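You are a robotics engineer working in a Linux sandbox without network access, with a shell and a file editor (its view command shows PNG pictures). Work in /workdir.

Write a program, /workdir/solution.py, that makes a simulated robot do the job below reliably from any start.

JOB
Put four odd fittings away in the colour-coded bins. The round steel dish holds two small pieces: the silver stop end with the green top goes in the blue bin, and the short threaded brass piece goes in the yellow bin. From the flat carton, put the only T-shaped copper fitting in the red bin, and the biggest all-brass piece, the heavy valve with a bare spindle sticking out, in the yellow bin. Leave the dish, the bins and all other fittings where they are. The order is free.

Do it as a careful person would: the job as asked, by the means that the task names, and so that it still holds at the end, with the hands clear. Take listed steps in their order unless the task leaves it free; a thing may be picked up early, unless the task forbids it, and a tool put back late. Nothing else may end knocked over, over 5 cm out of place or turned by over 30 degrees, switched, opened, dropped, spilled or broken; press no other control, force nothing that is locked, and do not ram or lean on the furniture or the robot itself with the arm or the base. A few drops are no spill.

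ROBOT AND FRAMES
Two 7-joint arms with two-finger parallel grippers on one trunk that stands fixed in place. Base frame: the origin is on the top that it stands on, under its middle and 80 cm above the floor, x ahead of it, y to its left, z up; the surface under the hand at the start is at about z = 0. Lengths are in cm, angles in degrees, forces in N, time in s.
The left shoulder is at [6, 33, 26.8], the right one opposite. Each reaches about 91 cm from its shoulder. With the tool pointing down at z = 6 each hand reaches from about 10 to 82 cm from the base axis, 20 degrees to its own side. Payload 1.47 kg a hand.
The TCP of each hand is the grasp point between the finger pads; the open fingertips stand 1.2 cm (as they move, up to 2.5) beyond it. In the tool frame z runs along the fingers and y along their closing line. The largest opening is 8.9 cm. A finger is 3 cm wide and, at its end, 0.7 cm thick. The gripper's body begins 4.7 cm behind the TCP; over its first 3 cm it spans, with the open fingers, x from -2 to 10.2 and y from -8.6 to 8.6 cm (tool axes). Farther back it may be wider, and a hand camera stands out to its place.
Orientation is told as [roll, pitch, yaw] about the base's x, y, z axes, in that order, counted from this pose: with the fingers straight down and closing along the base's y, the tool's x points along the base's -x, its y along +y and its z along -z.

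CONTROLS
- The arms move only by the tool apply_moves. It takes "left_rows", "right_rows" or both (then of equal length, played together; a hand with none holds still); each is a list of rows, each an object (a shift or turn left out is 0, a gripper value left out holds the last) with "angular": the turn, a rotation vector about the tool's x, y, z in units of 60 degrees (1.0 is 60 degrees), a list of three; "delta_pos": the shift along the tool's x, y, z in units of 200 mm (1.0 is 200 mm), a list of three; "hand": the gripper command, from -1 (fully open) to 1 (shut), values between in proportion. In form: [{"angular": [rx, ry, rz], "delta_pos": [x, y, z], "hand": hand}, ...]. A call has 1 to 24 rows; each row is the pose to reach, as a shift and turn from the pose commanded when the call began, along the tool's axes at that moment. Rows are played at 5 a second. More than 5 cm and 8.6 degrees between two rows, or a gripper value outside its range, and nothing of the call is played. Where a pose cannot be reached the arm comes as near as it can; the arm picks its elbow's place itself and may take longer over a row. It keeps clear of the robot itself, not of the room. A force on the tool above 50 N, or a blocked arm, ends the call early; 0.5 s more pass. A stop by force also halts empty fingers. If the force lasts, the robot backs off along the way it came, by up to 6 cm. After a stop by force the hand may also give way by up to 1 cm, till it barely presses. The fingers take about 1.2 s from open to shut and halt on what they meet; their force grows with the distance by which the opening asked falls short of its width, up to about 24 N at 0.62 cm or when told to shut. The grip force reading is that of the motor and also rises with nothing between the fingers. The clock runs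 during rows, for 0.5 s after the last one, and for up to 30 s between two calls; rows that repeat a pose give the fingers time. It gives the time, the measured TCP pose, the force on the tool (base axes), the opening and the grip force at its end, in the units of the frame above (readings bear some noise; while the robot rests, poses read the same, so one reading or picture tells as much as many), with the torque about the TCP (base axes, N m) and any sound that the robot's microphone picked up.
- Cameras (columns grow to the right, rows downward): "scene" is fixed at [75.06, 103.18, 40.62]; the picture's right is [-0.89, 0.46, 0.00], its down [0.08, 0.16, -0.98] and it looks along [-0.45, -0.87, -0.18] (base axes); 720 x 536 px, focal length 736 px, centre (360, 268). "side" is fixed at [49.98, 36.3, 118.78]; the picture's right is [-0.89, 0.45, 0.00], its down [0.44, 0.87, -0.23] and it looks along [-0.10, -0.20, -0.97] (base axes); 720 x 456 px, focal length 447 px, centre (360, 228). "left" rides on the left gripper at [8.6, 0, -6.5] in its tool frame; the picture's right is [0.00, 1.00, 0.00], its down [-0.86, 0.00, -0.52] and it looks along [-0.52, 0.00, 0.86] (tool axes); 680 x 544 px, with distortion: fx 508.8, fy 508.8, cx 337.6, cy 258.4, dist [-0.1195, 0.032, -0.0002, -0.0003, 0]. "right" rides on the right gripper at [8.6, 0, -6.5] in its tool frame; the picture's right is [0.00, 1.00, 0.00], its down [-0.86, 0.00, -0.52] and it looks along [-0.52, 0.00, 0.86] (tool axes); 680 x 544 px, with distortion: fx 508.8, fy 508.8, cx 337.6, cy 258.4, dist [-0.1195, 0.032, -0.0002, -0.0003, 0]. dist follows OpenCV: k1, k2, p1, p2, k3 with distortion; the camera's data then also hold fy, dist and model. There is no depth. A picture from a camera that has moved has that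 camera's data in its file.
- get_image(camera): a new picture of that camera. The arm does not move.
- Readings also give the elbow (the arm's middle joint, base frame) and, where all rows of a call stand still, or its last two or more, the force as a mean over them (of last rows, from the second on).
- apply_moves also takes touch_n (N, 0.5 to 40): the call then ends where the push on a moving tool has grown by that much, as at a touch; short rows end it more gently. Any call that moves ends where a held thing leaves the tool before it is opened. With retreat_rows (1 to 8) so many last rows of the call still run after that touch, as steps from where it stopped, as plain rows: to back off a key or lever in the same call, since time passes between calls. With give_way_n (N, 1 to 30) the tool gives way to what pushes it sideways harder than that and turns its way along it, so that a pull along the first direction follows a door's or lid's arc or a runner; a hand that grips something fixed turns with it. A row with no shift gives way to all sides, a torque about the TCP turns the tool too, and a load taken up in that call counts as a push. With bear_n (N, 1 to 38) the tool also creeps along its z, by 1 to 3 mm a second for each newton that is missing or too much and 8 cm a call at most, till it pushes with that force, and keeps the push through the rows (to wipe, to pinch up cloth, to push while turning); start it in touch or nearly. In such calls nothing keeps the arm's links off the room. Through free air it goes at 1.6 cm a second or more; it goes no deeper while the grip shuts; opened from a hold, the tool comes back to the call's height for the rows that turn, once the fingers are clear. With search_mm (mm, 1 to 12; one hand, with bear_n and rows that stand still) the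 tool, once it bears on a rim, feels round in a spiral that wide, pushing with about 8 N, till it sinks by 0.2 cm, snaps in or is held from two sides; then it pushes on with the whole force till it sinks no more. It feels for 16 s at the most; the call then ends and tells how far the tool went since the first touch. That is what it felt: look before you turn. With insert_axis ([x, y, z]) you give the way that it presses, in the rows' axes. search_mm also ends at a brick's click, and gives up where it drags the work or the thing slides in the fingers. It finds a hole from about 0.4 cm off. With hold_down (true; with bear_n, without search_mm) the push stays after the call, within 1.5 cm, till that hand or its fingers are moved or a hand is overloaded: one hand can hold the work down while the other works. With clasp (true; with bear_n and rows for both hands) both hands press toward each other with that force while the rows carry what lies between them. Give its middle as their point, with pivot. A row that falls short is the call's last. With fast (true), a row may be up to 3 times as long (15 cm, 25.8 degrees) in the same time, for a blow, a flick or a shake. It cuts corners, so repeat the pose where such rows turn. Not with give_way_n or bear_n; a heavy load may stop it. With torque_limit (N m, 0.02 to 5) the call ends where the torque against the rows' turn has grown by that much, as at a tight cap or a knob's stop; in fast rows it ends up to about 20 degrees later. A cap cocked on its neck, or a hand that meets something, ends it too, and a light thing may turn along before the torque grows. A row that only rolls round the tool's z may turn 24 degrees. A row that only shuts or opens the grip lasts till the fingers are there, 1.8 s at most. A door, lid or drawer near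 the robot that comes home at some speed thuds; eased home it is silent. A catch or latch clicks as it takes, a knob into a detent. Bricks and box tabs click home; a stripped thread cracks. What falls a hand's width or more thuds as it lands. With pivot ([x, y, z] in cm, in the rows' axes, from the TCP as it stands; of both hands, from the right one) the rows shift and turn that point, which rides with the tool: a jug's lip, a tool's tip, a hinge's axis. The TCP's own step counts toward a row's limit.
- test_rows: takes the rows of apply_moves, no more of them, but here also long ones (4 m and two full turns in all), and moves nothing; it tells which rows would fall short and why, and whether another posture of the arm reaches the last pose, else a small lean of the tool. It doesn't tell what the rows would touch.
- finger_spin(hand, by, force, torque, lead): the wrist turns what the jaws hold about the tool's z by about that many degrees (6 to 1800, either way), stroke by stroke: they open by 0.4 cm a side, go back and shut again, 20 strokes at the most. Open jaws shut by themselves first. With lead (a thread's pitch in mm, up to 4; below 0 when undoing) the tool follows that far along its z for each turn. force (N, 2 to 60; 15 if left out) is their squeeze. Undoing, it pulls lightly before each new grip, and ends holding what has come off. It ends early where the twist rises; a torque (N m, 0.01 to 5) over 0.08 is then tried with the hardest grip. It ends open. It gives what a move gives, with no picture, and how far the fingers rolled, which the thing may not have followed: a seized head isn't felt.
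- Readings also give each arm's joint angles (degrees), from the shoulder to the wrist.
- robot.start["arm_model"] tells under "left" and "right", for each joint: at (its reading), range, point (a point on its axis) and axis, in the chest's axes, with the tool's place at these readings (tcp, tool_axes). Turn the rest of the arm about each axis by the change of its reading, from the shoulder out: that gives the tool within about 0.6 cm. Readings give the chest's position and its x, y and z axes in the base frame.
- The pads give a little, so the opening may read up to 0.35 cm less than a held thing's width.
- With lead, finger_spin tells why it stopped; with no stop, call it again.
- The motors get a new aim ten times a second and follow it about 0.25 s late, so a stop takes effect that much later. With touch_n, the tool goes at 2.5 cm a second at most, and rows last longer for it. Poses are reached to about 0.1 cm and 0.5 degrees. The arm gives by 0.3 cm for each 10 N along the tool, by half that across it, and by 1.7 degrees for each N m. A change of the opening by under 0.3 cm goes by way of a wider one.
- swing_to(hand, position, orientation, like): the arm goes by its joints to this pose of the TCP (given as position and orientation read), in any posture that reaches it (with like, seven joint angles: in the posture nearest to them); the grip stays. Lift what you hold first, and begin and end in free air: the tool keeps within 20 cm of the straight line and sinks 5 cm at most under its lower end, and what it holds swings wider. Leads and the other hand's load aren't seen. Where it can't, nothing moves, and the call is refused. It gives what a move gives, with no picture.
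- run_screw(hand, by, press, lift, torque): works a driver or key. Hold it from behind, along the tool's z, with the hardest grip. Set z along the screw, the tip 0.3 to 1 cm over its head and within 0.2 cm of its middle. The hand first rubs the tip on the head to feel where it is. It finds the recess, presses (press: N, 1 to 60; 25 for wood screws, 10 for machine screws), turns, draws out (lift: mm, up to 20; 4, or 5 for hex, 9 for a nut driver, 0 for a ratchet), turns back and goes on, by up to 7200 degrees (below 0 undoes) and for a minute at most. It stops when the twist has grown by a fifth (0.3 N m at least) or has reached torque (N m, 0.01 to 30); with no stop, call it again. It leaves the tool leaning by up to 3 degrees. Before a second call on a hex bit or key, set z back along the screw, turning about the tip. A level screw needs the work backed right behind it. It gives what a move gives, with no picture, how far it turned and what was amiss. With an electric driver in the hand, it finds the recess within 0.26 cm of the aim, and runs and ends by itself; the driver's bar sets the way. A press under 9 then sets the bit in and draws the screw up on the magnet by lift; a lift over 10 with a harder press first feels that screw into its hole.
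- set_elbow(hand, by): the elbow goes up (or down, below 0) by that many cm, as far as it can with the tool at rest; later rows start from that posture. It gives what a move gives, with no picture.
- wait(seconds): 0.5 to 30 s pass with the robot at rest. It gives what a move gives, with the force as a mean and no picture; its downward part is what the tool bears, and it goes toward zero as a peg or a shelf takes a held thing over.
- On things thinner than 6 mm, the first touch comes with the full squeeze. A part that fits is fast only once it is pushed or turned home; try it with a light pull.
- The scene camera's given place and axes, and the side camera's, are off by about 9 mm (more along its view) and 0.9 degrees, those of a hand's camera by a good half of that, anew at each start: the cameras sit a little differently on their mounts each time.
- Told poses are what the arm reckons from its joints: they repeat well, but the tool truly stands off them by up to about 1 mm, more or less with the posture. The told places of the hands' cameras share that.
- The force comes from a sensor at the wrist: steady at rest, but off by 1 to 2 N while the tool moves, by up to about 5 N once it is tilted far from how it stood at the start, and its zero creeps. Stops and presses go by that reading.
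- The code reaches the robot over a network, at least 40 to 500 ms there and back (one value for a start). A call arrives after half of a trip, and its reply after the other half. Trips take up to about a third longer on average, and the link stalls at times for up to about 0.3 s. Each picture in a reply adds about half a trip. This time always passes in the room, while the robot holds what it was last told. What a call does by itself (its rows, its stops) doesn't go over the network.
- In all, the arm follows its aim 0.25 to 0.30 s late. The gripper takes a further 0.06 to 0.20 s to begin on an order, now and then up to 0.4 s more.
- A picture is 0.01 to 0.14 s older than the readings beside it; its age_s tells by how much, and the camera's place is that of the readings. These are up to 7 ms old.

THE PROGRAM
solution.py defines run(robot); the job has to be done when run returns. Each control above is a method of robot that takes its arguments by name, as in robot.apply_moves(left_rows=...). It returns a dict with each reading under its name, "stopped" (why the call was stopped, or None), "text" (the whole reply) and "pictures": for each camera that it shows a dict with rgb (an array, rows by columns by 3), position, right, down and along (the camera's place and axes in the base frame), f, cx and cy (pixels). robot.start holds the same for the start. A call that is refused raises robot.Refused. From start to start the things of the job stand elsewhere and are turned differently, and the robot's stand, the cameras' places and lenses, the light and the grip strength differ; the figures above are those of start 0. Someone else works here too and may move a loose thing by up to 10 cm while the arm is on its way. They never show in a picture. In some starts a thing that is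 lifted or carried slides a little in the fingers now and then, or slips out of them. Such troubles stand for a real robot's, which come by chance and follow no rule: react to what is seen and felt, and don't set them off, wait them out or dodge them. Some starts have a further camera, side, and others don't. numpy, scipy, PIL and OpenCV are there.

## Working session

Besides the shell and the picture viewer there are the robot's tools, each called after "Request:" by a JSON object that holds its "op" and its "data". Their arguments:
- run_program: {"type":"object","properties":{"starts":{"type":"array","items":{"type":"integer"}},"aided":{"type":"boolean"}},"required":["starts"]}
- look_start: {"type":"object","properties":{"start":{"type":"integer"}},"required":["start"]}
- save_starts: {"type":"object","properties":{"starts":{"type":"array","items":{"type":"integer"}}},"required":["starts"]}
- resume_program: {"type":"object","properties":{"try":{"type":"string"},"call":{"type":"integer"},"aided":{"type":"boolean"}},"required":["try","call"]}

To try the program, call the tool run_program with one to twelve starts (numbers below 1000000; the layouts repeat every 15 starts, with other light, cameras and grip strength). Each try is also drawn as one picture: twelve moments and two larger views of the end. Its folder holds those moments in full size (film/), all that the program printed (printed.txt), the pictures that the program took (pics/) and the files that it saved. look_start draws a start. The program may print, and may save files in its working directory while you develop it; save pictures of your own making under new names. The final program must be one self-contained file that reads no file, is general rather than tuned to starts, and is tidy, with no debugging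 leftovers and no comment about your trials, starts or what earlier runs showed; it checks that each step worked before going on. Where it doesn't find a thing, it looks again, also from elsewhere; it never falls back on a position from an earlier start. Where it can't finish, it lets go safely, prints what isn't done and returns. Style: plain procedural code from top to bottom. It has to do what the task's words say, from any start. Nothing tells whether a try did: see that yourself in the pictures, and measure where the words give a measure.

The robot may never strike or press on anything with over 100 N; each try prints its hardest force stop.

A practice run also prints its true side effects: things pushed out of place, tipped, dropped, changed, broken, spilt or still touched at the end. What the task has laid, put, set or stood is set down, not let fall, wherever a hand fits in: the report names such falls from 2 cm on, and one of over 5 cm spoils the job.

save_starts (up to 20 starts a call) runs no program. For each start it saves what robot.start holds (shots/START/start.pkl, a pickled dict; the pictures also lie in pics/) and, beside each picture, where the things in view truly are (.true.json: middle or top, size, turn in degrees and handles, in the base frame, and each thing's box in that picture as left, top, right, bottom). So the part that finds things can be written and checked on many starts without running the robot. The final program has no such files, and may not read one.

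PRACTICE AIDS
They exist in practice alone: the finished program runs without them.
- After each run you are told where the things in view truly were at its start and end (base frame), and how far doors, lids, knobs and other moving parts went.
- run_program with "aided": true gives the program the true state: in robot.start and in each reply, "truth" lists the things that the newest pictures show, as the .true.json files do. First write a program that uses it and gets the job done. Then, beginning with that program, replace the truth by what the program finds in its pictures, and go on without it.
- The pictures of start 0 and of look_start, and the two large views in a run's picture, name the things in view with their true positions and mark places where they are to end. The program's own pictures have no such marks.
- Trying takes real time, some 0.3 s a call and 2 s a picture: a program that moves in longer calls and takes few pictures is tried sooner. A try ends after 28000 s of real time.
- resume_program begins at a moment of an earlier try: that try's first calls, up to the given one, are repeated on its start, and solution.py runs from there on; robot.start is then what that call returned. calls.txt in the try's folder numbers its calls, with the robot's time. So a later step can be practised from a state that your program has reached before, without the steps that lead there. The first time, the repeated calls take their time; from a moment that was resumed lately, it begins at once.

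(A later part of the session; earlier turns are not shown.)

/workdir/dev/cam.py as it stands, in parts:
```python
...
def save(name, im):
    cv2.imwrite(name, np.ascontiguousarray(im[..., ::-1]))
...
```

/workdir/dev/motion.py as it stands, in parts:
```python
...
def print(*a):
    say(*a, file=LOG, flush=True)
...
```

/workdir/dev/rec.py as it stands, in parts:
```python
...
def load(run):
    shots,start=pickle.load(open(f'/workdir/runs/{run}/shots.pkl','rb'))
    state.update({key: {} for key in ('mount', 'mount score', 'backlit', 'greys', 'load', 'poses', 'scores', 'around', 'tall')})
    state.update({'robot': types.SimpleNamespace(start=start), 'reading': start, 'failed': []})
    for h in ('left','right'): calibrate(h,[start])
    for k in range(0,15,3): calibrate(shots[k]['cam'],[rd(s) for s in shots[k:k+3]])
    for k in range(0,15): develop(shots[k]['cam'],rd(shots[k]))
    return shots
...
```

Request:
{"op": "run_program", "data": {"starts": [1508,1509,1510,1511,1512,1513,1514]}}

```text
start 1508: the program ran to its end; ended at 442 s after 220 calls; force stops 0; side effects: none; picture: runs/019_start1508/film.png
truly, at the start (base frame, cm): press stop end middle [9.5, 16.8, 3.1], turned -90.0 degrees; parts bin middle [17.9, 52.1, 6.3], turned 91.0 degrees; brass nipple middle [9.5, 11.5, 2.5], turned -90.0 degrees; parts bin middle [35.0, 34.5, 6.3], turned -90.0 degrees; copper tee middle [59.6, -14.6, 6.3], turned 84.0 degrees; parts bin middle [35.0, 18.0, 6.3], turned -90.0 degrees; gate valve middle [51.1, -3.0, 6.5], turned 96.0 degrees; test clamp middle [56.0, 23.0, 22.5], slid to 0.01 (shut 0.0, open 4.3); large compression nut middle [48.7, -4.9, 6.7], turned 96.0 degrees; union nut middle [53.7, -4.3, 7.2], turned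 to -2.5 degrees (shut 0.0, open 360.0); large press adaptor middle [44.5, -4.8, 6.3], turned 4.0 degrees; medium compression nut middle [44.7, -7.2, 6.3], turned 4.0 degrees; valve spindle middle [50.6, 1.2, 5.4], turned to 0.0 degrees (shut 0.0, open 1440.0); side nut middle [54.9, 0.3, 6.0], turned to -0.0 degrees (shut 0.0, open 360.0); green-collared reducing tee middle [37.2, -3.4, 5.7], turned 99.0 degrees; copper elbow middle [51.3, -10.3, 6.0], turned -104.0 degrees
truly, at the end (base frame, cm): press stop end middle [23.0, 55.8, 2.1], turned -86.0 degrees; parts bin middle [17.9, 52.1, 6.3], turned 91.0 degrees; brass nipple middle [33.1, 38.4, 1.5], turned 0.0 degrees; parts bin middle [35.0, 34.5, 6.3], turned -90.0 degrees; copper tee middle [37.0, 20.6, 2.2], turned 90.0 degrees; parts bin middle [35.0, 18.0, 6.3], turned -90.0 degrees; gate valve middle [36.3, 32.4, 2.4], turned 87.0 degrees; press tee middle [37.5, -31.2, 5.9], turned 106.0 degrees; narrow-branch press tee middle [38.5, -25.0, 5.7], turned 80.0 degrees; press tee middle [28.5, -30.9, 5.9], turned 89.0 degrees; long press adaptor middle [34.9, -40.3, 5.7], turned 3.0 degrees; press adaptor middle [37.3, -40.4, 5.7], turned 6.0 degrees; press adaptor middle [32.5, -40.4, 5.7], turned -2.0 degrees; pump plunger middle [55.5, 40.0, 15.7], slid to -0.0 (shut 0.0, open 4.0); press adaptor middle [40.1, -40.7, 5.7], turned 7.0 degrees; small compression nut middle [35.0, -42.9, 5.9], turned 3.0 degrees
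truly, parts that move: test clamp slides from 0 (shut) to 43 (open) mm: 0.1 at the start, 0.1 to 0.1 on the way, 0.1 at the end; union nut turns from 0 (shut) to 360 (open) degrees: -2.5 at the start, -13.2 to -2.5 on the way, -13.2 at the end; valve spindle turns from 0 (shut) to 1440 (open) degrees: 0 at the start, 0 to 0 on the way, 0 at the end; side nut turns from 0 (shut) to 360 (open) degrees: -0 at the start, -0 to -0 on the way, 0 at the end; pump plunger slides from 0 (shut) to 40 (open) mm: -0 at the start, -0 to -0 on the way, -0 at the end; gauge needle turns from 0 (shut) to 275 (open) degrees: -0 at the start, -0 to -0 on the way, -0 at the end; bleed tap turns from 0 (shut) to 90 (open) degrees: 0 at the start, 0 to 0 on the way, 0 at the end
The stop end is in the blue bin.
The threaded piece is in the yellow bin.
The brass valve is in the yellow bin.
The copper tee is in the red bin.

start 1509: the program ran to its end; ended at 540 s after 224 calls; force stops 0; side effects: none; picture: runs/019_start1509/film.png
truly, at the start (base frame, cm): press stop end middle [4.5, 16.8, 3.1], turned -90.0 degrees; parts bin middle [37.3, 56.3, 6.3], turned 79.0 degrees; brass nipple middle [4.5, 11.5, 2.5], turned -90.0 degrees; parts bin middle [30.0, 34.5, 6.3], turned -90.0 degrees; copper tee middle [54.6, -14.6, 6.3], turned 84.0 degrees; parts bin middle [30.0, 18.0, 6.3], turned -90.0 degrees; gate valve middle [46.1, -3.0, 6.5], turned 96.0 degrees; pump plunger middle [50.5, 40.0, 15.7], slid to -0.0 (shut 0.0, open 4.0); small green press elbow middle [37.3, 55.4, 1.6], turned 79.0 degrees; test clamp middle [51.0, 23.0, 22.5], slid to 0.01 (shut 0.0, open 4.3); small green press elbow middle [30.3, 56.2, 1.6], turned 79.0 degrees;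 green-collared reducing tee middle [32.2, -3.4, 5.7], turned 99.0 degrees; gauge needle middle [55.7, 31.7, 11.4], turned to -0.0 degrees (shut 0.0, open 275.0); large press adaptor middle [39.5, -4.8, 6.3], turned 4.0 degrees; medium compression nut middle [39.7, -7.2, 6.3], turned 4.0 degrees; large compression nut middle [43.7, -4.9, 6.7], turned 96.0 degrees
truly, at the end (base frame, cm): press stop end middle [43.0, 59.0, 2.1], turned -41.0 degrees; parts bin middle [37.3, 56.3, 6.3], turned 79.0 degrees; brass nipple middle [27.0, 38.4, 1.5], turned 0.0 degrees; parts bin middle [30.0, 34.5, 6.3], turned -90.0 degrees; copper tee middle [32.0, 20.5, 2.2], turned 90.0 degrees; parts bin middle [30.0, 18.0, 6.3], turned -90.0 degrees; gate valve middle [30.3, 32.3, 2.4], turned 87.0 degrees; pump plunger middle [50.5, 40.0, 15.7], slid to -0.0 (shut 0.0, open 4.0); press tee middle [32.5, -31.2, 5.9], turned 106.0 degrees; press tee middle [42.6, -31.1, 5.9], turned 96.0 degrees; narrow-branch press tee middle [33.5, -25.0, 5.7], turned 80.0 degrees; press elbow middle [44.0, -36.1, 6.3], turned -120.0 degrees; press adaptor middle [35.1, -40.7, 5.7], turned 7.0 degrees; press adaptor middle [37.9, -40.6, 5.7], turned 6.0 degrees; press adaptor middle [40.3, -40.0, 5.7], turned 20.0 degrees; press adaptor middle [32.3, -40.4, 5.7], turned 6.0 degrees
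truly, parts that move: pump plunger slides from 0 (shut) to 40 (open) mm: -0 at the start, -0 to -0 on the way, -0 at the end; test clamp slides from 0 (shut) to 43 (open) mm: 0.1 at the start, 0.1 to 0.1 on the way, 0.1 at the end; gauge needle turns from 0 (shut) to 275 (open) degrees: -0 at the start, -0 to -0 on the way, -0 at the end; valve spindle turns from 0 (shut) to 1440 (open) degrees: 0 at the start, 0 to 0 on the way, 0 at the end; union nut turns from 0 (shut) to 360 (open) degrees: -2.5 at the start, -13.1 to -2.5 on the way, -13.1 at the end; side nut turns from 0 (shut) to 360 (open) degrees: 0 at the start, 0 to 0 on the way, 0 at the end; bleed tap turns from 0 (shut) to 90 (open) degrees: 0 at the start, 0 to 0 on the way, 0 at the end
The stop end is in the blue bin.
The threaded piece is in the yellow bin.
The brass valve is in the yellow bin.
The copper tee is in the red bin.

start 1510: the program ran to its end; ended at 453 s after 233 calls; force stops 0; side effects: none; picture: runs/019_start1510/film.png
truly, at the start (base frame, cm): press stop end middle [9.5, 16.8, 3.1], turned -90.0 degrees; parts bin middle [38.4, 57.2, 6.3], turned 93.0 degrees; brass nipple middle [9.5, 11.5, 2.5], turned -90.0 degrees; parts bin middle [35.0, 34.5, 6.3], turned -90.0 degrees; copper tee middle [59.6, -14.6, 6.3], turned 84.0 degrees; parts bin middle [35.0, 18.0, 6.3], turned -90.0 degrees; gate valve middle [51.1, -3.0, 6.5], turned 96.0 degrees; pump plunger middle [55.5, 40.0, 15.7], slid to -0.0 (shut 0.0, open 4.0); test clamp middle [56.0, 23.0, 22.5], slid to 0.01 (shut 0.0, open 4.3); green-collared reducing tee middle [37.2, -3.4, 5.7], turned 99.0 degrees; large press adaptor middle [44.5, -4.8, 6.3], turned 4.0 degrees; large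 compression nut middle [48.7, -4.9, 6.7], turned 96.0 degrees; medium compression nut middle [44.7, -7.2, 6.3], turned 4.0 degrees; valve spindle middle [50.6, 1.2, 5.4], turned to 0.0 degrees (shut 0.0, open 1440.0); union nut middle [53.7, -4.2, 7.2], turned to -2.5 degrees (shut 0.0, open 360.0); side nut middle [54.9, 0.3, 6.0], turned to -0.0 degrees (shut 0.0, open 360.0)
truly, at the end (base frame, cm): press stop end middle [43.2, 61.2, 2.1], turned -57.0 degrees; parts bin middle [38.4, 57.2, 6.3], turned 93.0 degrees; brass nipple middle [31.9, 38.6, 1.5], turned 0.0 degrees; parts bin middle [35.0, 34.5, 6.3], turned -90.0 degrees; copper tee middle [34.3, 19.0, 2.2], turned -1.0 degrees; parts bin middle [35.0, 18.0, 6.3], turned -90.0 degrees; gate valve middle [35.3, 32.4, 2.4], turned 86.0 degrees; press tee middle [37.5, -31.2, 5.9], turned 106.0 degrees; narrow-branch press tee middle [38.5, -25.0, 5.7], turned 80.0 degrees; press tee middle [28.5, -30.9, 5.9], turned 89.0 degrees; long press adaptor middle [34.9, -40.3, 5.7], turned 3.0 degrees; press adaptor middle [37.3, -40.4, 5.7], turned 6.0 degrees; press adaptor middle [32.5, -40.4, 5.7], turned -2.0 degrees; pump plunger middle [55.5, 40.0, 15.7], slid to -0.0 (shut 0.0, open 4.0); press adaptor middle [40.1, -40.7, 5.7], turned 7.0 degrees; small compression nut middle [35.1, -42.8, 5.9], turned 3.0 degrees
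truly, parts that move: pump plunger slides from 0 (shut) to 40 (open) mm: -0 at the start, -0 to -0 on the way, -0 at the end; test clamp slides from 0 (shut) to 43 (open) mm: 0.1 at the start, 0.1 to 0.1 on the way, 0.1 at the end; valve spindle turns from 0 (shut) to 1440 (open) degrees: 0 at the start, 0 to 0 on the way, 0 at the end; union nut turns from 0 (shut) to 360 (open) degrees: -2.5 at the start, -13 to -2.5 on the way, -13 at the end; side nut turns from 0 (shut) to 360 (open) degrees: -0 at the start, -0 to -0 on the way, -0 at the end; gauge needle turns from 0 (shut) to 275 (open) degrees: -0 at the start, -0 to -0 on the way, -0 at the end; bleed tap turns from 0 (shut) to 90 (open) degrees: 0 at the start, 0 to 0 on the way, 0 at the end
The stop end is in the blue bin.
The threaded piece is in the yellow bin.
The brass valve is in the yellow bin.
The red bin does not show where it was; looking again.
The copper tee is in the red bin.

start 1511: the program ran to its end; ended at 436 s after 227 calls; force stops 0; side effects: none; picture: runs/019_start1511/film.png
truly, at the start (base frame, cm): press stop end middle [9.5, 16.8, 3.1], turned -90.0 degrees; parts bin middle [43.6, 54.6, 6.3], turned -103.0 degrees; brass nipple middle [9.5, 11.5, 2.5], turned -90.0 degrees; parts bin middle [35.0, 34.5, 6.3], turned -90.0 degrees; copper tee middle [59.6, -14.6, 6.3], turned 84.0 degrees; parts bin middle [35.0, 18.0, 6.3], turned -90.0 degrees; gate valve middle [51.1, -3.0, 6.5], turned 96.0 degrees; test clamp middle [56.0, 23.0, 22.5], slid to 0.01 (shut 0.0, open 4.3); large press adaptor middle [44.5, -4.8, 6.3], turned 4.0 degrees; green-collared reducing tee middle [37.2, -3.4, 5.7], turned 99.0 degrees; medium compression nut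 middle [44.7, -7.2, 6.3], turned 4.0 degrees; large compression nut middle [48.7, -4.9, 6.7], turned 96.0 degrees; pump plunger middle [55.5, 40.0, 15.7], slid to -0.0 (shut 0.0, open 4.0); union nut middle [53.7, -4.3, 7.2], turned to -2.5 degrees (shut 0.0, open 360.0); valve spindle middle [50.6, 1.2, 5.4], turned to 0.0 degrees (shut 0.0, open 1440.0); green-collared press tee middle [29.8, -9.0, 5.7], turned 94.0 degrees
truly, at the end (base frame, cm): press stop end middle [38.9, 52.0, 2.1], turned 40.0 degrees; parts bin middle [43.6, 54.6, 6.3], turned -103.0 degrees; brass nipple middle [31.1, 30.1, 1.5], turned 1.0 degrees; parts bin middle [35.0, 34.5, 6.3], turned -90.0 degrees; copper tee middle [32.0, 18.5, 2.2], turned 12.0 degrees; parts bin middle [35.0, 18.0, 6.3], turned -90.0 degrees; gate valve middle [33.9, 36.6, 2.4], turned -92.0 degrees; press tee middle [37.5, -31.2, 5.9], turned 106.0 degrees; narrow-branch press tee middle [38.5, -25.0, 5.7], turned 80.0 degrees; long press adaptor middle [34.9, -40.3, 5.7], turned 3.0 degrees; press tee middle [28.5, -30.9, 5.9], turned 89.0 degrees; press adaptor middle [37.3, -40.4, 5.7], turned 6.0 degrees; pump plunger middle [55.5, 40.0, 15.7], slid to -0.0 (shut 0.0, open 4.0); press adaptor middle [32.5, -40.4, 5.7], turned -2.0 degrees; press adaptor middle [40.1, -40.7, 5.7], turned 7.0 degrees; small compression nut middle [35.0, -42.9, 5.9], turned 3.0 degrees
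truly, parts that move: test clamp slides from 0 (shut) to 43 (open) mm: 0.1 at the start, 0.1 to 0.1 on the way, 0.1 at the end; pump plunger slides from 0 (shut) to 40 (open) mm: -0 at the start, -0 to -0 on the way, -0 at the end; union nut turns from 0 (shut) to 360 (open) degrees: -2.5 at the start, -13.2 to -2.5 on the way, -13.2 at the end; valve spindle turns from 0 (shut) to 1440 (open) degrees: 0 at the start, 0 to 0 on the way, 0 at the end; gauge needle turns from 0 (shut) to 275 (open) degrees: -0 at the start, -0 to -0 on the way, -0 at the end; bleed tap turns from 0 (shut) to 90 (open) degrees: 0 at the start, 0 to 0 on the way, 0 at the end; side nut turns from 0 (shut) to 360 (open) degrees: -0 at the start, -0 to -0 on the way, 0 at the end
The stop end is in the blue bin.
The threaded piece is in the yellow bin.
The brass valve is in the yellow bin.
The copper tee is in the red bin.

start 1512: the program ran to its end; ended at 452 s after 229 calls; force stops 0; side effects: none; picture: runs/019_start1512/film.png
truly, at the start (base frame, cm): press stop end middle [4.5, 16.8, 3.1], turned -90.0 degrees; parts bin middle [22.4, 51.4, 6.3], turned -90.0 degrees; brass nipple middle [4.5, 11.5, 2.5], turned -90.0 degrees; parts bin middle [30.0, 34.5, 6.3], turned -90.0 degrees; copper tee middle [54.6, -14.6, 6.3], turned 84.0 degrees; parts bin middle [30.0, 18.0, 6.3], turned -90.0 degrees; gate valve middle [46.1, -3.0, 6.5], turned 96.0 degrees; test clamp middle [51.0, 23.0, 22.5], slid to 0.01 (shut 0.0, open 4.3); pump plunger middle [50.5, 40.0, 15.7], slid to -0.0 (shut 0.0, open 4.0); large compression nut middle [43.7, -4.9, 6.7], turned 96.0 degrees; large press adaptor middle [39.5, -4.8, 6.3], turned 4.0 degrees; union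 nut middle [48.7, -4.3, 7.2], turned to -2.5 degrees (shut 0.0, open 360.0); medium compression nut middle [39.7, -7.2, 6.3], turned 4.0 degrees; valve spindle middle [45.6, 1.2, 5.4], turned to 0.0 degrees (shut 0.0, open 1440.0); green-collared reducing tee middle [32.2, -3.4, 5.7], turned 99.0 degrees; side nut middle [49.9, 0.3, 6.0], turned to -0.0 degrees (shut 0.0, open 360.0)
truly, at the end (base frame, cm): press stop end middle [17.5, 47.5, 2.1], turned 61.0 degrees; parts bin middle [22.4, 51.4, 6.3], turned -90.0 degrees; brass nipple middle [27.1, 30.0, 1.5], turned 0.0 degrees; parts bin middle [30.0, 34.5, 6.3], turned -90.0 degrees; copper tee middle [29.3, 19.1, 2.2], turned 0.0 degrees; parts bin middle [30.0, 18.0, 6.3], turned -90.0 degrees; gate valve middle [28.8, 36.9, 2.4], turned -92.0 degrees; pump plunger middle [50.5, 40.0, 15.7], slid to -0.0 (shut 0.0, open 4.0); press tee middle [32.5, -31.2, 5.9], turned 106.0 degrees; press tee middle [42.6, -31.1, 5.9], turned 96.0 degrees; press elbow middle [44.0, -36.1, 6.3], turned -120.0 degrees; narrow-branch press tee middle [33.5, -25.0, 5.7], turned 80.0 degrees; press adaptor middle [35.1, -40.7, 5.7], turned 7.0 degrees; press adaptor middle [37.9, -40.6, 5.7], turned 6.0 degrees; press adaptor middle [40.3, -40.0, 5.7], turned 20.0 degrees; press adaptor middle [32.3, -40.4, 5.7], turned 6.0 degrees
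truly, parts that move: test clamp slides from 0 (shut) to 43 (open) mm: 0.1 at the start, 0.1 to 0.1 on the way, 0.1 at the end; pump plunger slides from 0 (shut) to 40 (open) mm: -0 at the start, -0 to -0 on the way, -0 at the end; union nut turns from 0 (shut) to 360 (open) degrees: -2.5 at the start, -13.1 to -2.5 on the way, -13.1 at the end; valve spindle turns from 0 (shut) to 1440 (open) degrees: 0 at the start, 0 to 0 on the way, 0 at the end; side nut turns from 0 (shut) to 360 (open) degrees: -0 at the start, -0 to -0 on the way, 0 at the end; gauge needle turns from 0 (shut) to 275 (open) degrees: -0 at the start, -0 to -0 on the way, -0 at the end; bleed tap turns from 0 (shut) to 90 (open) degrees: 0 at the start, 0 to 0 on the way, 0 at the end
The stop end is in the blue bin.
The threaded piece is in the yellow bin.
The brass valve is in the yellow bin.
The copper tee is in the red bin.

start 1513: the program ran to its end; ended at 469 s after 225 calls; force stops 0; side effects: none; picture: runs/019_start1513/film.png
truly, at the start (base frame, cm): press stop end middle [9.5, 16.8, 3.1], turned -90.0 degrees; parts bin middle [46.2, 57.5, 6.3], turned -91.0 degrees; brass nipple middle [9.5, 11.5, 2.5], turned -90.0 degrees; parts bin middle [35.0, 34.5, 6.3], turned -90.0 degrees; copper tee middle [59.6, -14.6, 6.3], turned 84.0 degrees; parts bin middle [35.0, 18.0, 6.3], turned -90.0 degrees; gate valve middle [51.1, -3.0, 6.5], turned 96.0 degrees; large compression nut middle [48.7, -4.9, 6.7], turned 96.0 degrees; test clamp middle [56.0, 23.0, 22.5], slid to 0.01 (shut 0.0, open 4.3); union nut middle [53.7, -4.2, 7.2], turned to -2.5 degrees (shut 0.0, open 360.0); large press adaptor middle [44.5, -4.8, 6.3], turned 4.0 degrees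; medium compression nut middle [44.7, -7.2, 6.3], turned 4.0 degrees; pump plunger middle [55.5, 40.0, 15.7], slid to -0.0 (shut 0.0, open 4.0); valve spindle middle [50.6, 1.2, 5.4], turned to 0.0 degrees (shut 0.0, open 1440.0); side nut middle [54.9, 0.3, 6.0], turned to -0.0 degrees (shut 0.0, open 360.0); copper elbow middle [51.3, -10.3, 6.0], turned -104.0 degrees
truly, at the end (base frame, cm): press stop end middle [41.3, 61.9, 2.1], turned -76.0 degrees; parts bin middle [46.2, 57.5, 6.3], turned -91.0 degrees; brass nipple middle [31.0, 30.4, 1.5], turned 0.0 degrees; parts bin middle [35.0, 34.5, 6.3], turned -90.0 degrees; copper tee middle [32.9, 18.5, 2.2], turned 12.0 degrees; parts bin middle [35.0, 18.0, 6.3], turned -90.0 degrees; gate valve middle [33.8, 37.0, 2.4], turned -92.0 degrees; press tee middle [37.5, -31.2, 5.9], turned 106.0 degrees; narrow-branch press tee middle [38.5, -25.0, 5.7], turned 80.0 degrees; press tee middle [28.5, -30.9, 5.9], turned 89.0 degrees; long press adaptor middle [34.9, -40.3, 5.7], turned 3.0 degrees; press adaptor middle [37.3, -40.4, 5.7], turned 6.0 degrees; press adaptor middle [32.5, -40.4, 5.7], turned -2.0 degrees; pump plunger middle [55.5, 40.0, 15.7], slid to -0.0 (shut 0.0, open 4.0); press adaptor middle [40.1, -40.7, 5.7], turned 7.0 degrees; small compression nut middle [35.1, -42.8, 5.9], turned 3.0 degrees
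truly, parts that move: test clamp slides from 0 (shut) to 43 (open) mm: 0.1 at the start, 0.1 to 0.1 on the way, 0.1 at the end; union nut turns from 0 (shut) to 360 (open) degrees: -2.5 at the start, -13.3 to -2.5 on the way, -13.3 at the end; pump plunger slides from 0 (shut) to 40 (open) mm: -0 at the start, -0 to -0 on the way, -0 at the end; valve spindle turns from 0 (shut) to 1440 (open) degrees: 0 at the start, 0 to 0 on the way, 0 at the end; side nut turns from 0 (shut) to 360 (open) degrees: -0 at the start, -0 to -0 on the way, 0 at the end; gauge needle turns from 0 (shut) to 275 (open) degrees: -0 at the start, -0 to -0 on the way, -0 at the end; bleed tap turns from 0 (shut) to 90 (open) degrees: 0 at the start, 0 to 0 on the way, 0 at the end
The stop end is in the blue bin.
The threaded piece is in the yellow bin.
The brass valve is in the yellow bin.
The copper tee is in the red bin.

start 1514: the program ran to its end; ended at 526 s after 223 calls; force stops 0; side effects: none; picture: runs/019_start1514/film.png
truly, at the start (base frame, cm): press stop end middle [9.5, 16.8, 3.1], turned -90.0 degrees; parts bin middle [41.7, 51.7, 6.3], turned 94.0 degrees; brass nipple middle [9.5, 11.5, 2.5], turned -90.0 degrees; parts bin middle [35.0, 34.5, 6.3], turned -90.0 degrees; copper tee middle [59.6, -14.6, 6.3], turned 84.0 degrees; parts bin middle [35.0, 18.0, 6.3], turned -90.0 degrees; gate valve middle [51.1, -3.0, 6.5], turned 96.0 degrees; test clamp middle [56.0, 23.0, 22.5], slid to 0.01 (shut 0.0, open 4.3); large compression nut middle [48.7, -4.9, 6.7], turned 96.0 degrees; pump plunger middle [55.5, 40.0, 15.7], slid to -0.0 (shut 0.0, open 4.0); union nut middle [53.7, -4.3, 7.2], turned to -2.5 degrees (shut 0.0, open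 360.0); large press adaptor middle [44.5, -4.8, 6.3], turned 4.0 degrees; valve spindle middle [50.6, 1.2, 5.4], turned to 0.0 degrees (shut 0.0, open 1440.0); medium compression nut middle [44.7, -7.2, 6.3], turned 4.0 degrees; side nut middle [54.9, 0.3, 6.0], turned to -0.0 degrees (shut 0.0, open 360.0); green-collared reducing tee middle [37.2, -3.4, 5.7], turned 99.0 degrees
truly, at the end (base frame, cm): press stop end middle [46.4, 55.7, 2.1], turned -57.0 degrees; parts bin middle [41.7, 51.7, 6.3], turned 94.0 degrees; brass nipple middle [31.0, 30.4, 1.5], turned 0.0 degrees; parts bin middle [35.0, 34.5, 6.3], turned -90.0 degrees; parts bin middle [35.0, 18.0, 6.3], turned -90.0 degrees; gate valve middle [33.9, 36.9, 2.4], turned -89.0 degrees; press tee middle [37.5, -31.2, 5.9], turned 106.0 degrees; narrow-branch press tee middle [38.5, -25.0, 5.7], turned 80.0 degrees; press tee middle [28.5, -30.9, 5.9], turned 89.0 degrees; long press adaptor middle [34.9, -40.3, 5.7], turned 3.0 degrees; press adaptor middle [37.3, -40.4, 5.7], turned 6.0 degrees; pump plunger middle [55.5, 40.0, 15.7], slid to -0.0 (shut 0.0, open 4.0); press adaptor middle [32.5, -40.4, 5.7], turned -2.0 degrees; press adaptor middle [40.1, -40.7, 5.7], turned 7.0 degrees; small compression nut middle [35.0, -42.9, 5.9], turned 3.0 degrees; press adaptor middle [30.1, -40.8, 5.7], turned -10.0 degrees
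truly, parts that move: test clamp slides from 0 (shut) to 43 (open) mm: 0.1 at the start, 0.1 to 0.1 on the way, 0.1 at the end; pump plunger slides from 0 (shut) to 40 (open) mm: -0 at the start, -0 to -0 on the way, -0 at the end; union nut turns from 0 (shut) to 360 (open) degrees: -2.5 at the start, -16 to -2.5 on the way, -13.3 at the end; valve spindle turns from 0 (shut) to 1440 (open) degrees: 0 at the start, 0 to 0 on the way, 0 at the end; side nut turns from 0 (shut) to 360 (open) degrees: -0 at the start, -0 to -0 on the way, 0 at the end; gauge needle turns from 0 (shut) to 275 (open) degrees: -0 at the start, -0 to -0 on the way, -0 at the end; bleed tap turns from 0 (shut) to 90 (open) degrees: 0 at the start, 0 to 0 on the way, 0 at the end
The stop end is in the blue bin.
The threaded piece is in the yellow bin.
The brass valve is in the yellow bin.
The copper tee is in the red bin.
```

```bash
cd /workdir/runs/019_start1514; ls pics/*.png | tail -7; python - <<'EOF'
import glob, json, numpy as np
from PIL import Image
fs=sorted(glob.glob('pics/*.png'))[-3:]
ims=[Image.open(f).convert('RGB').resize((453,363)) for f in fs]
out=Image.new('RGB',(453*3,363))
for i,im in enumerate(ims): out.paste(im,(453*i,0))
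out.save('/workdir/dev/end1514.png')
for f in fs: print(f, json.load(open(f[:-4]+'.json')).get('position'))
EOF
tail -8 calls.txt; md5sum /workdir/solution.py
```

```text
pics/224_right.png
pics/227_right.png
pics/233_right.png
pics/242_right.png
pics/253_right.png
pics/255_right.png
pics/257_right.png
pics/253_right.png [27.29, 17.78, 26.92]
pics/255_right.png [29.95, 19.31, 27.09]
pics/257_right.png [29.9, 16.29, 27.0]
216 512.9 s apply_moves
217 513.3 s get_image
218 515.2 s apply_moves
219 515.6 s get_image
220 517.4 s apply_moves
221 517.9 s get_image
222 523.6 s apply_moves
223 525.7 s swing_to
4c3e52f0b26cc5f9e458f62d1ba8f821  /workdir/solution.py
```

View /workdir/dev/end1514.png

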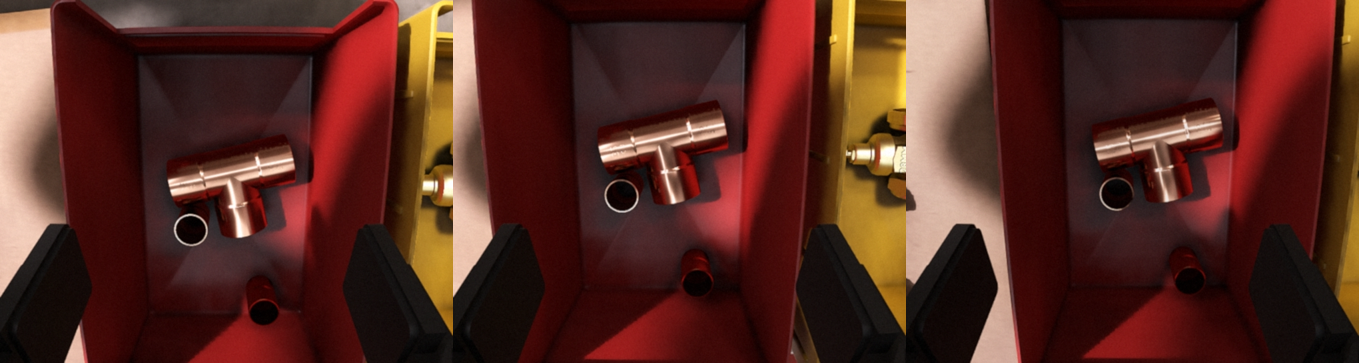

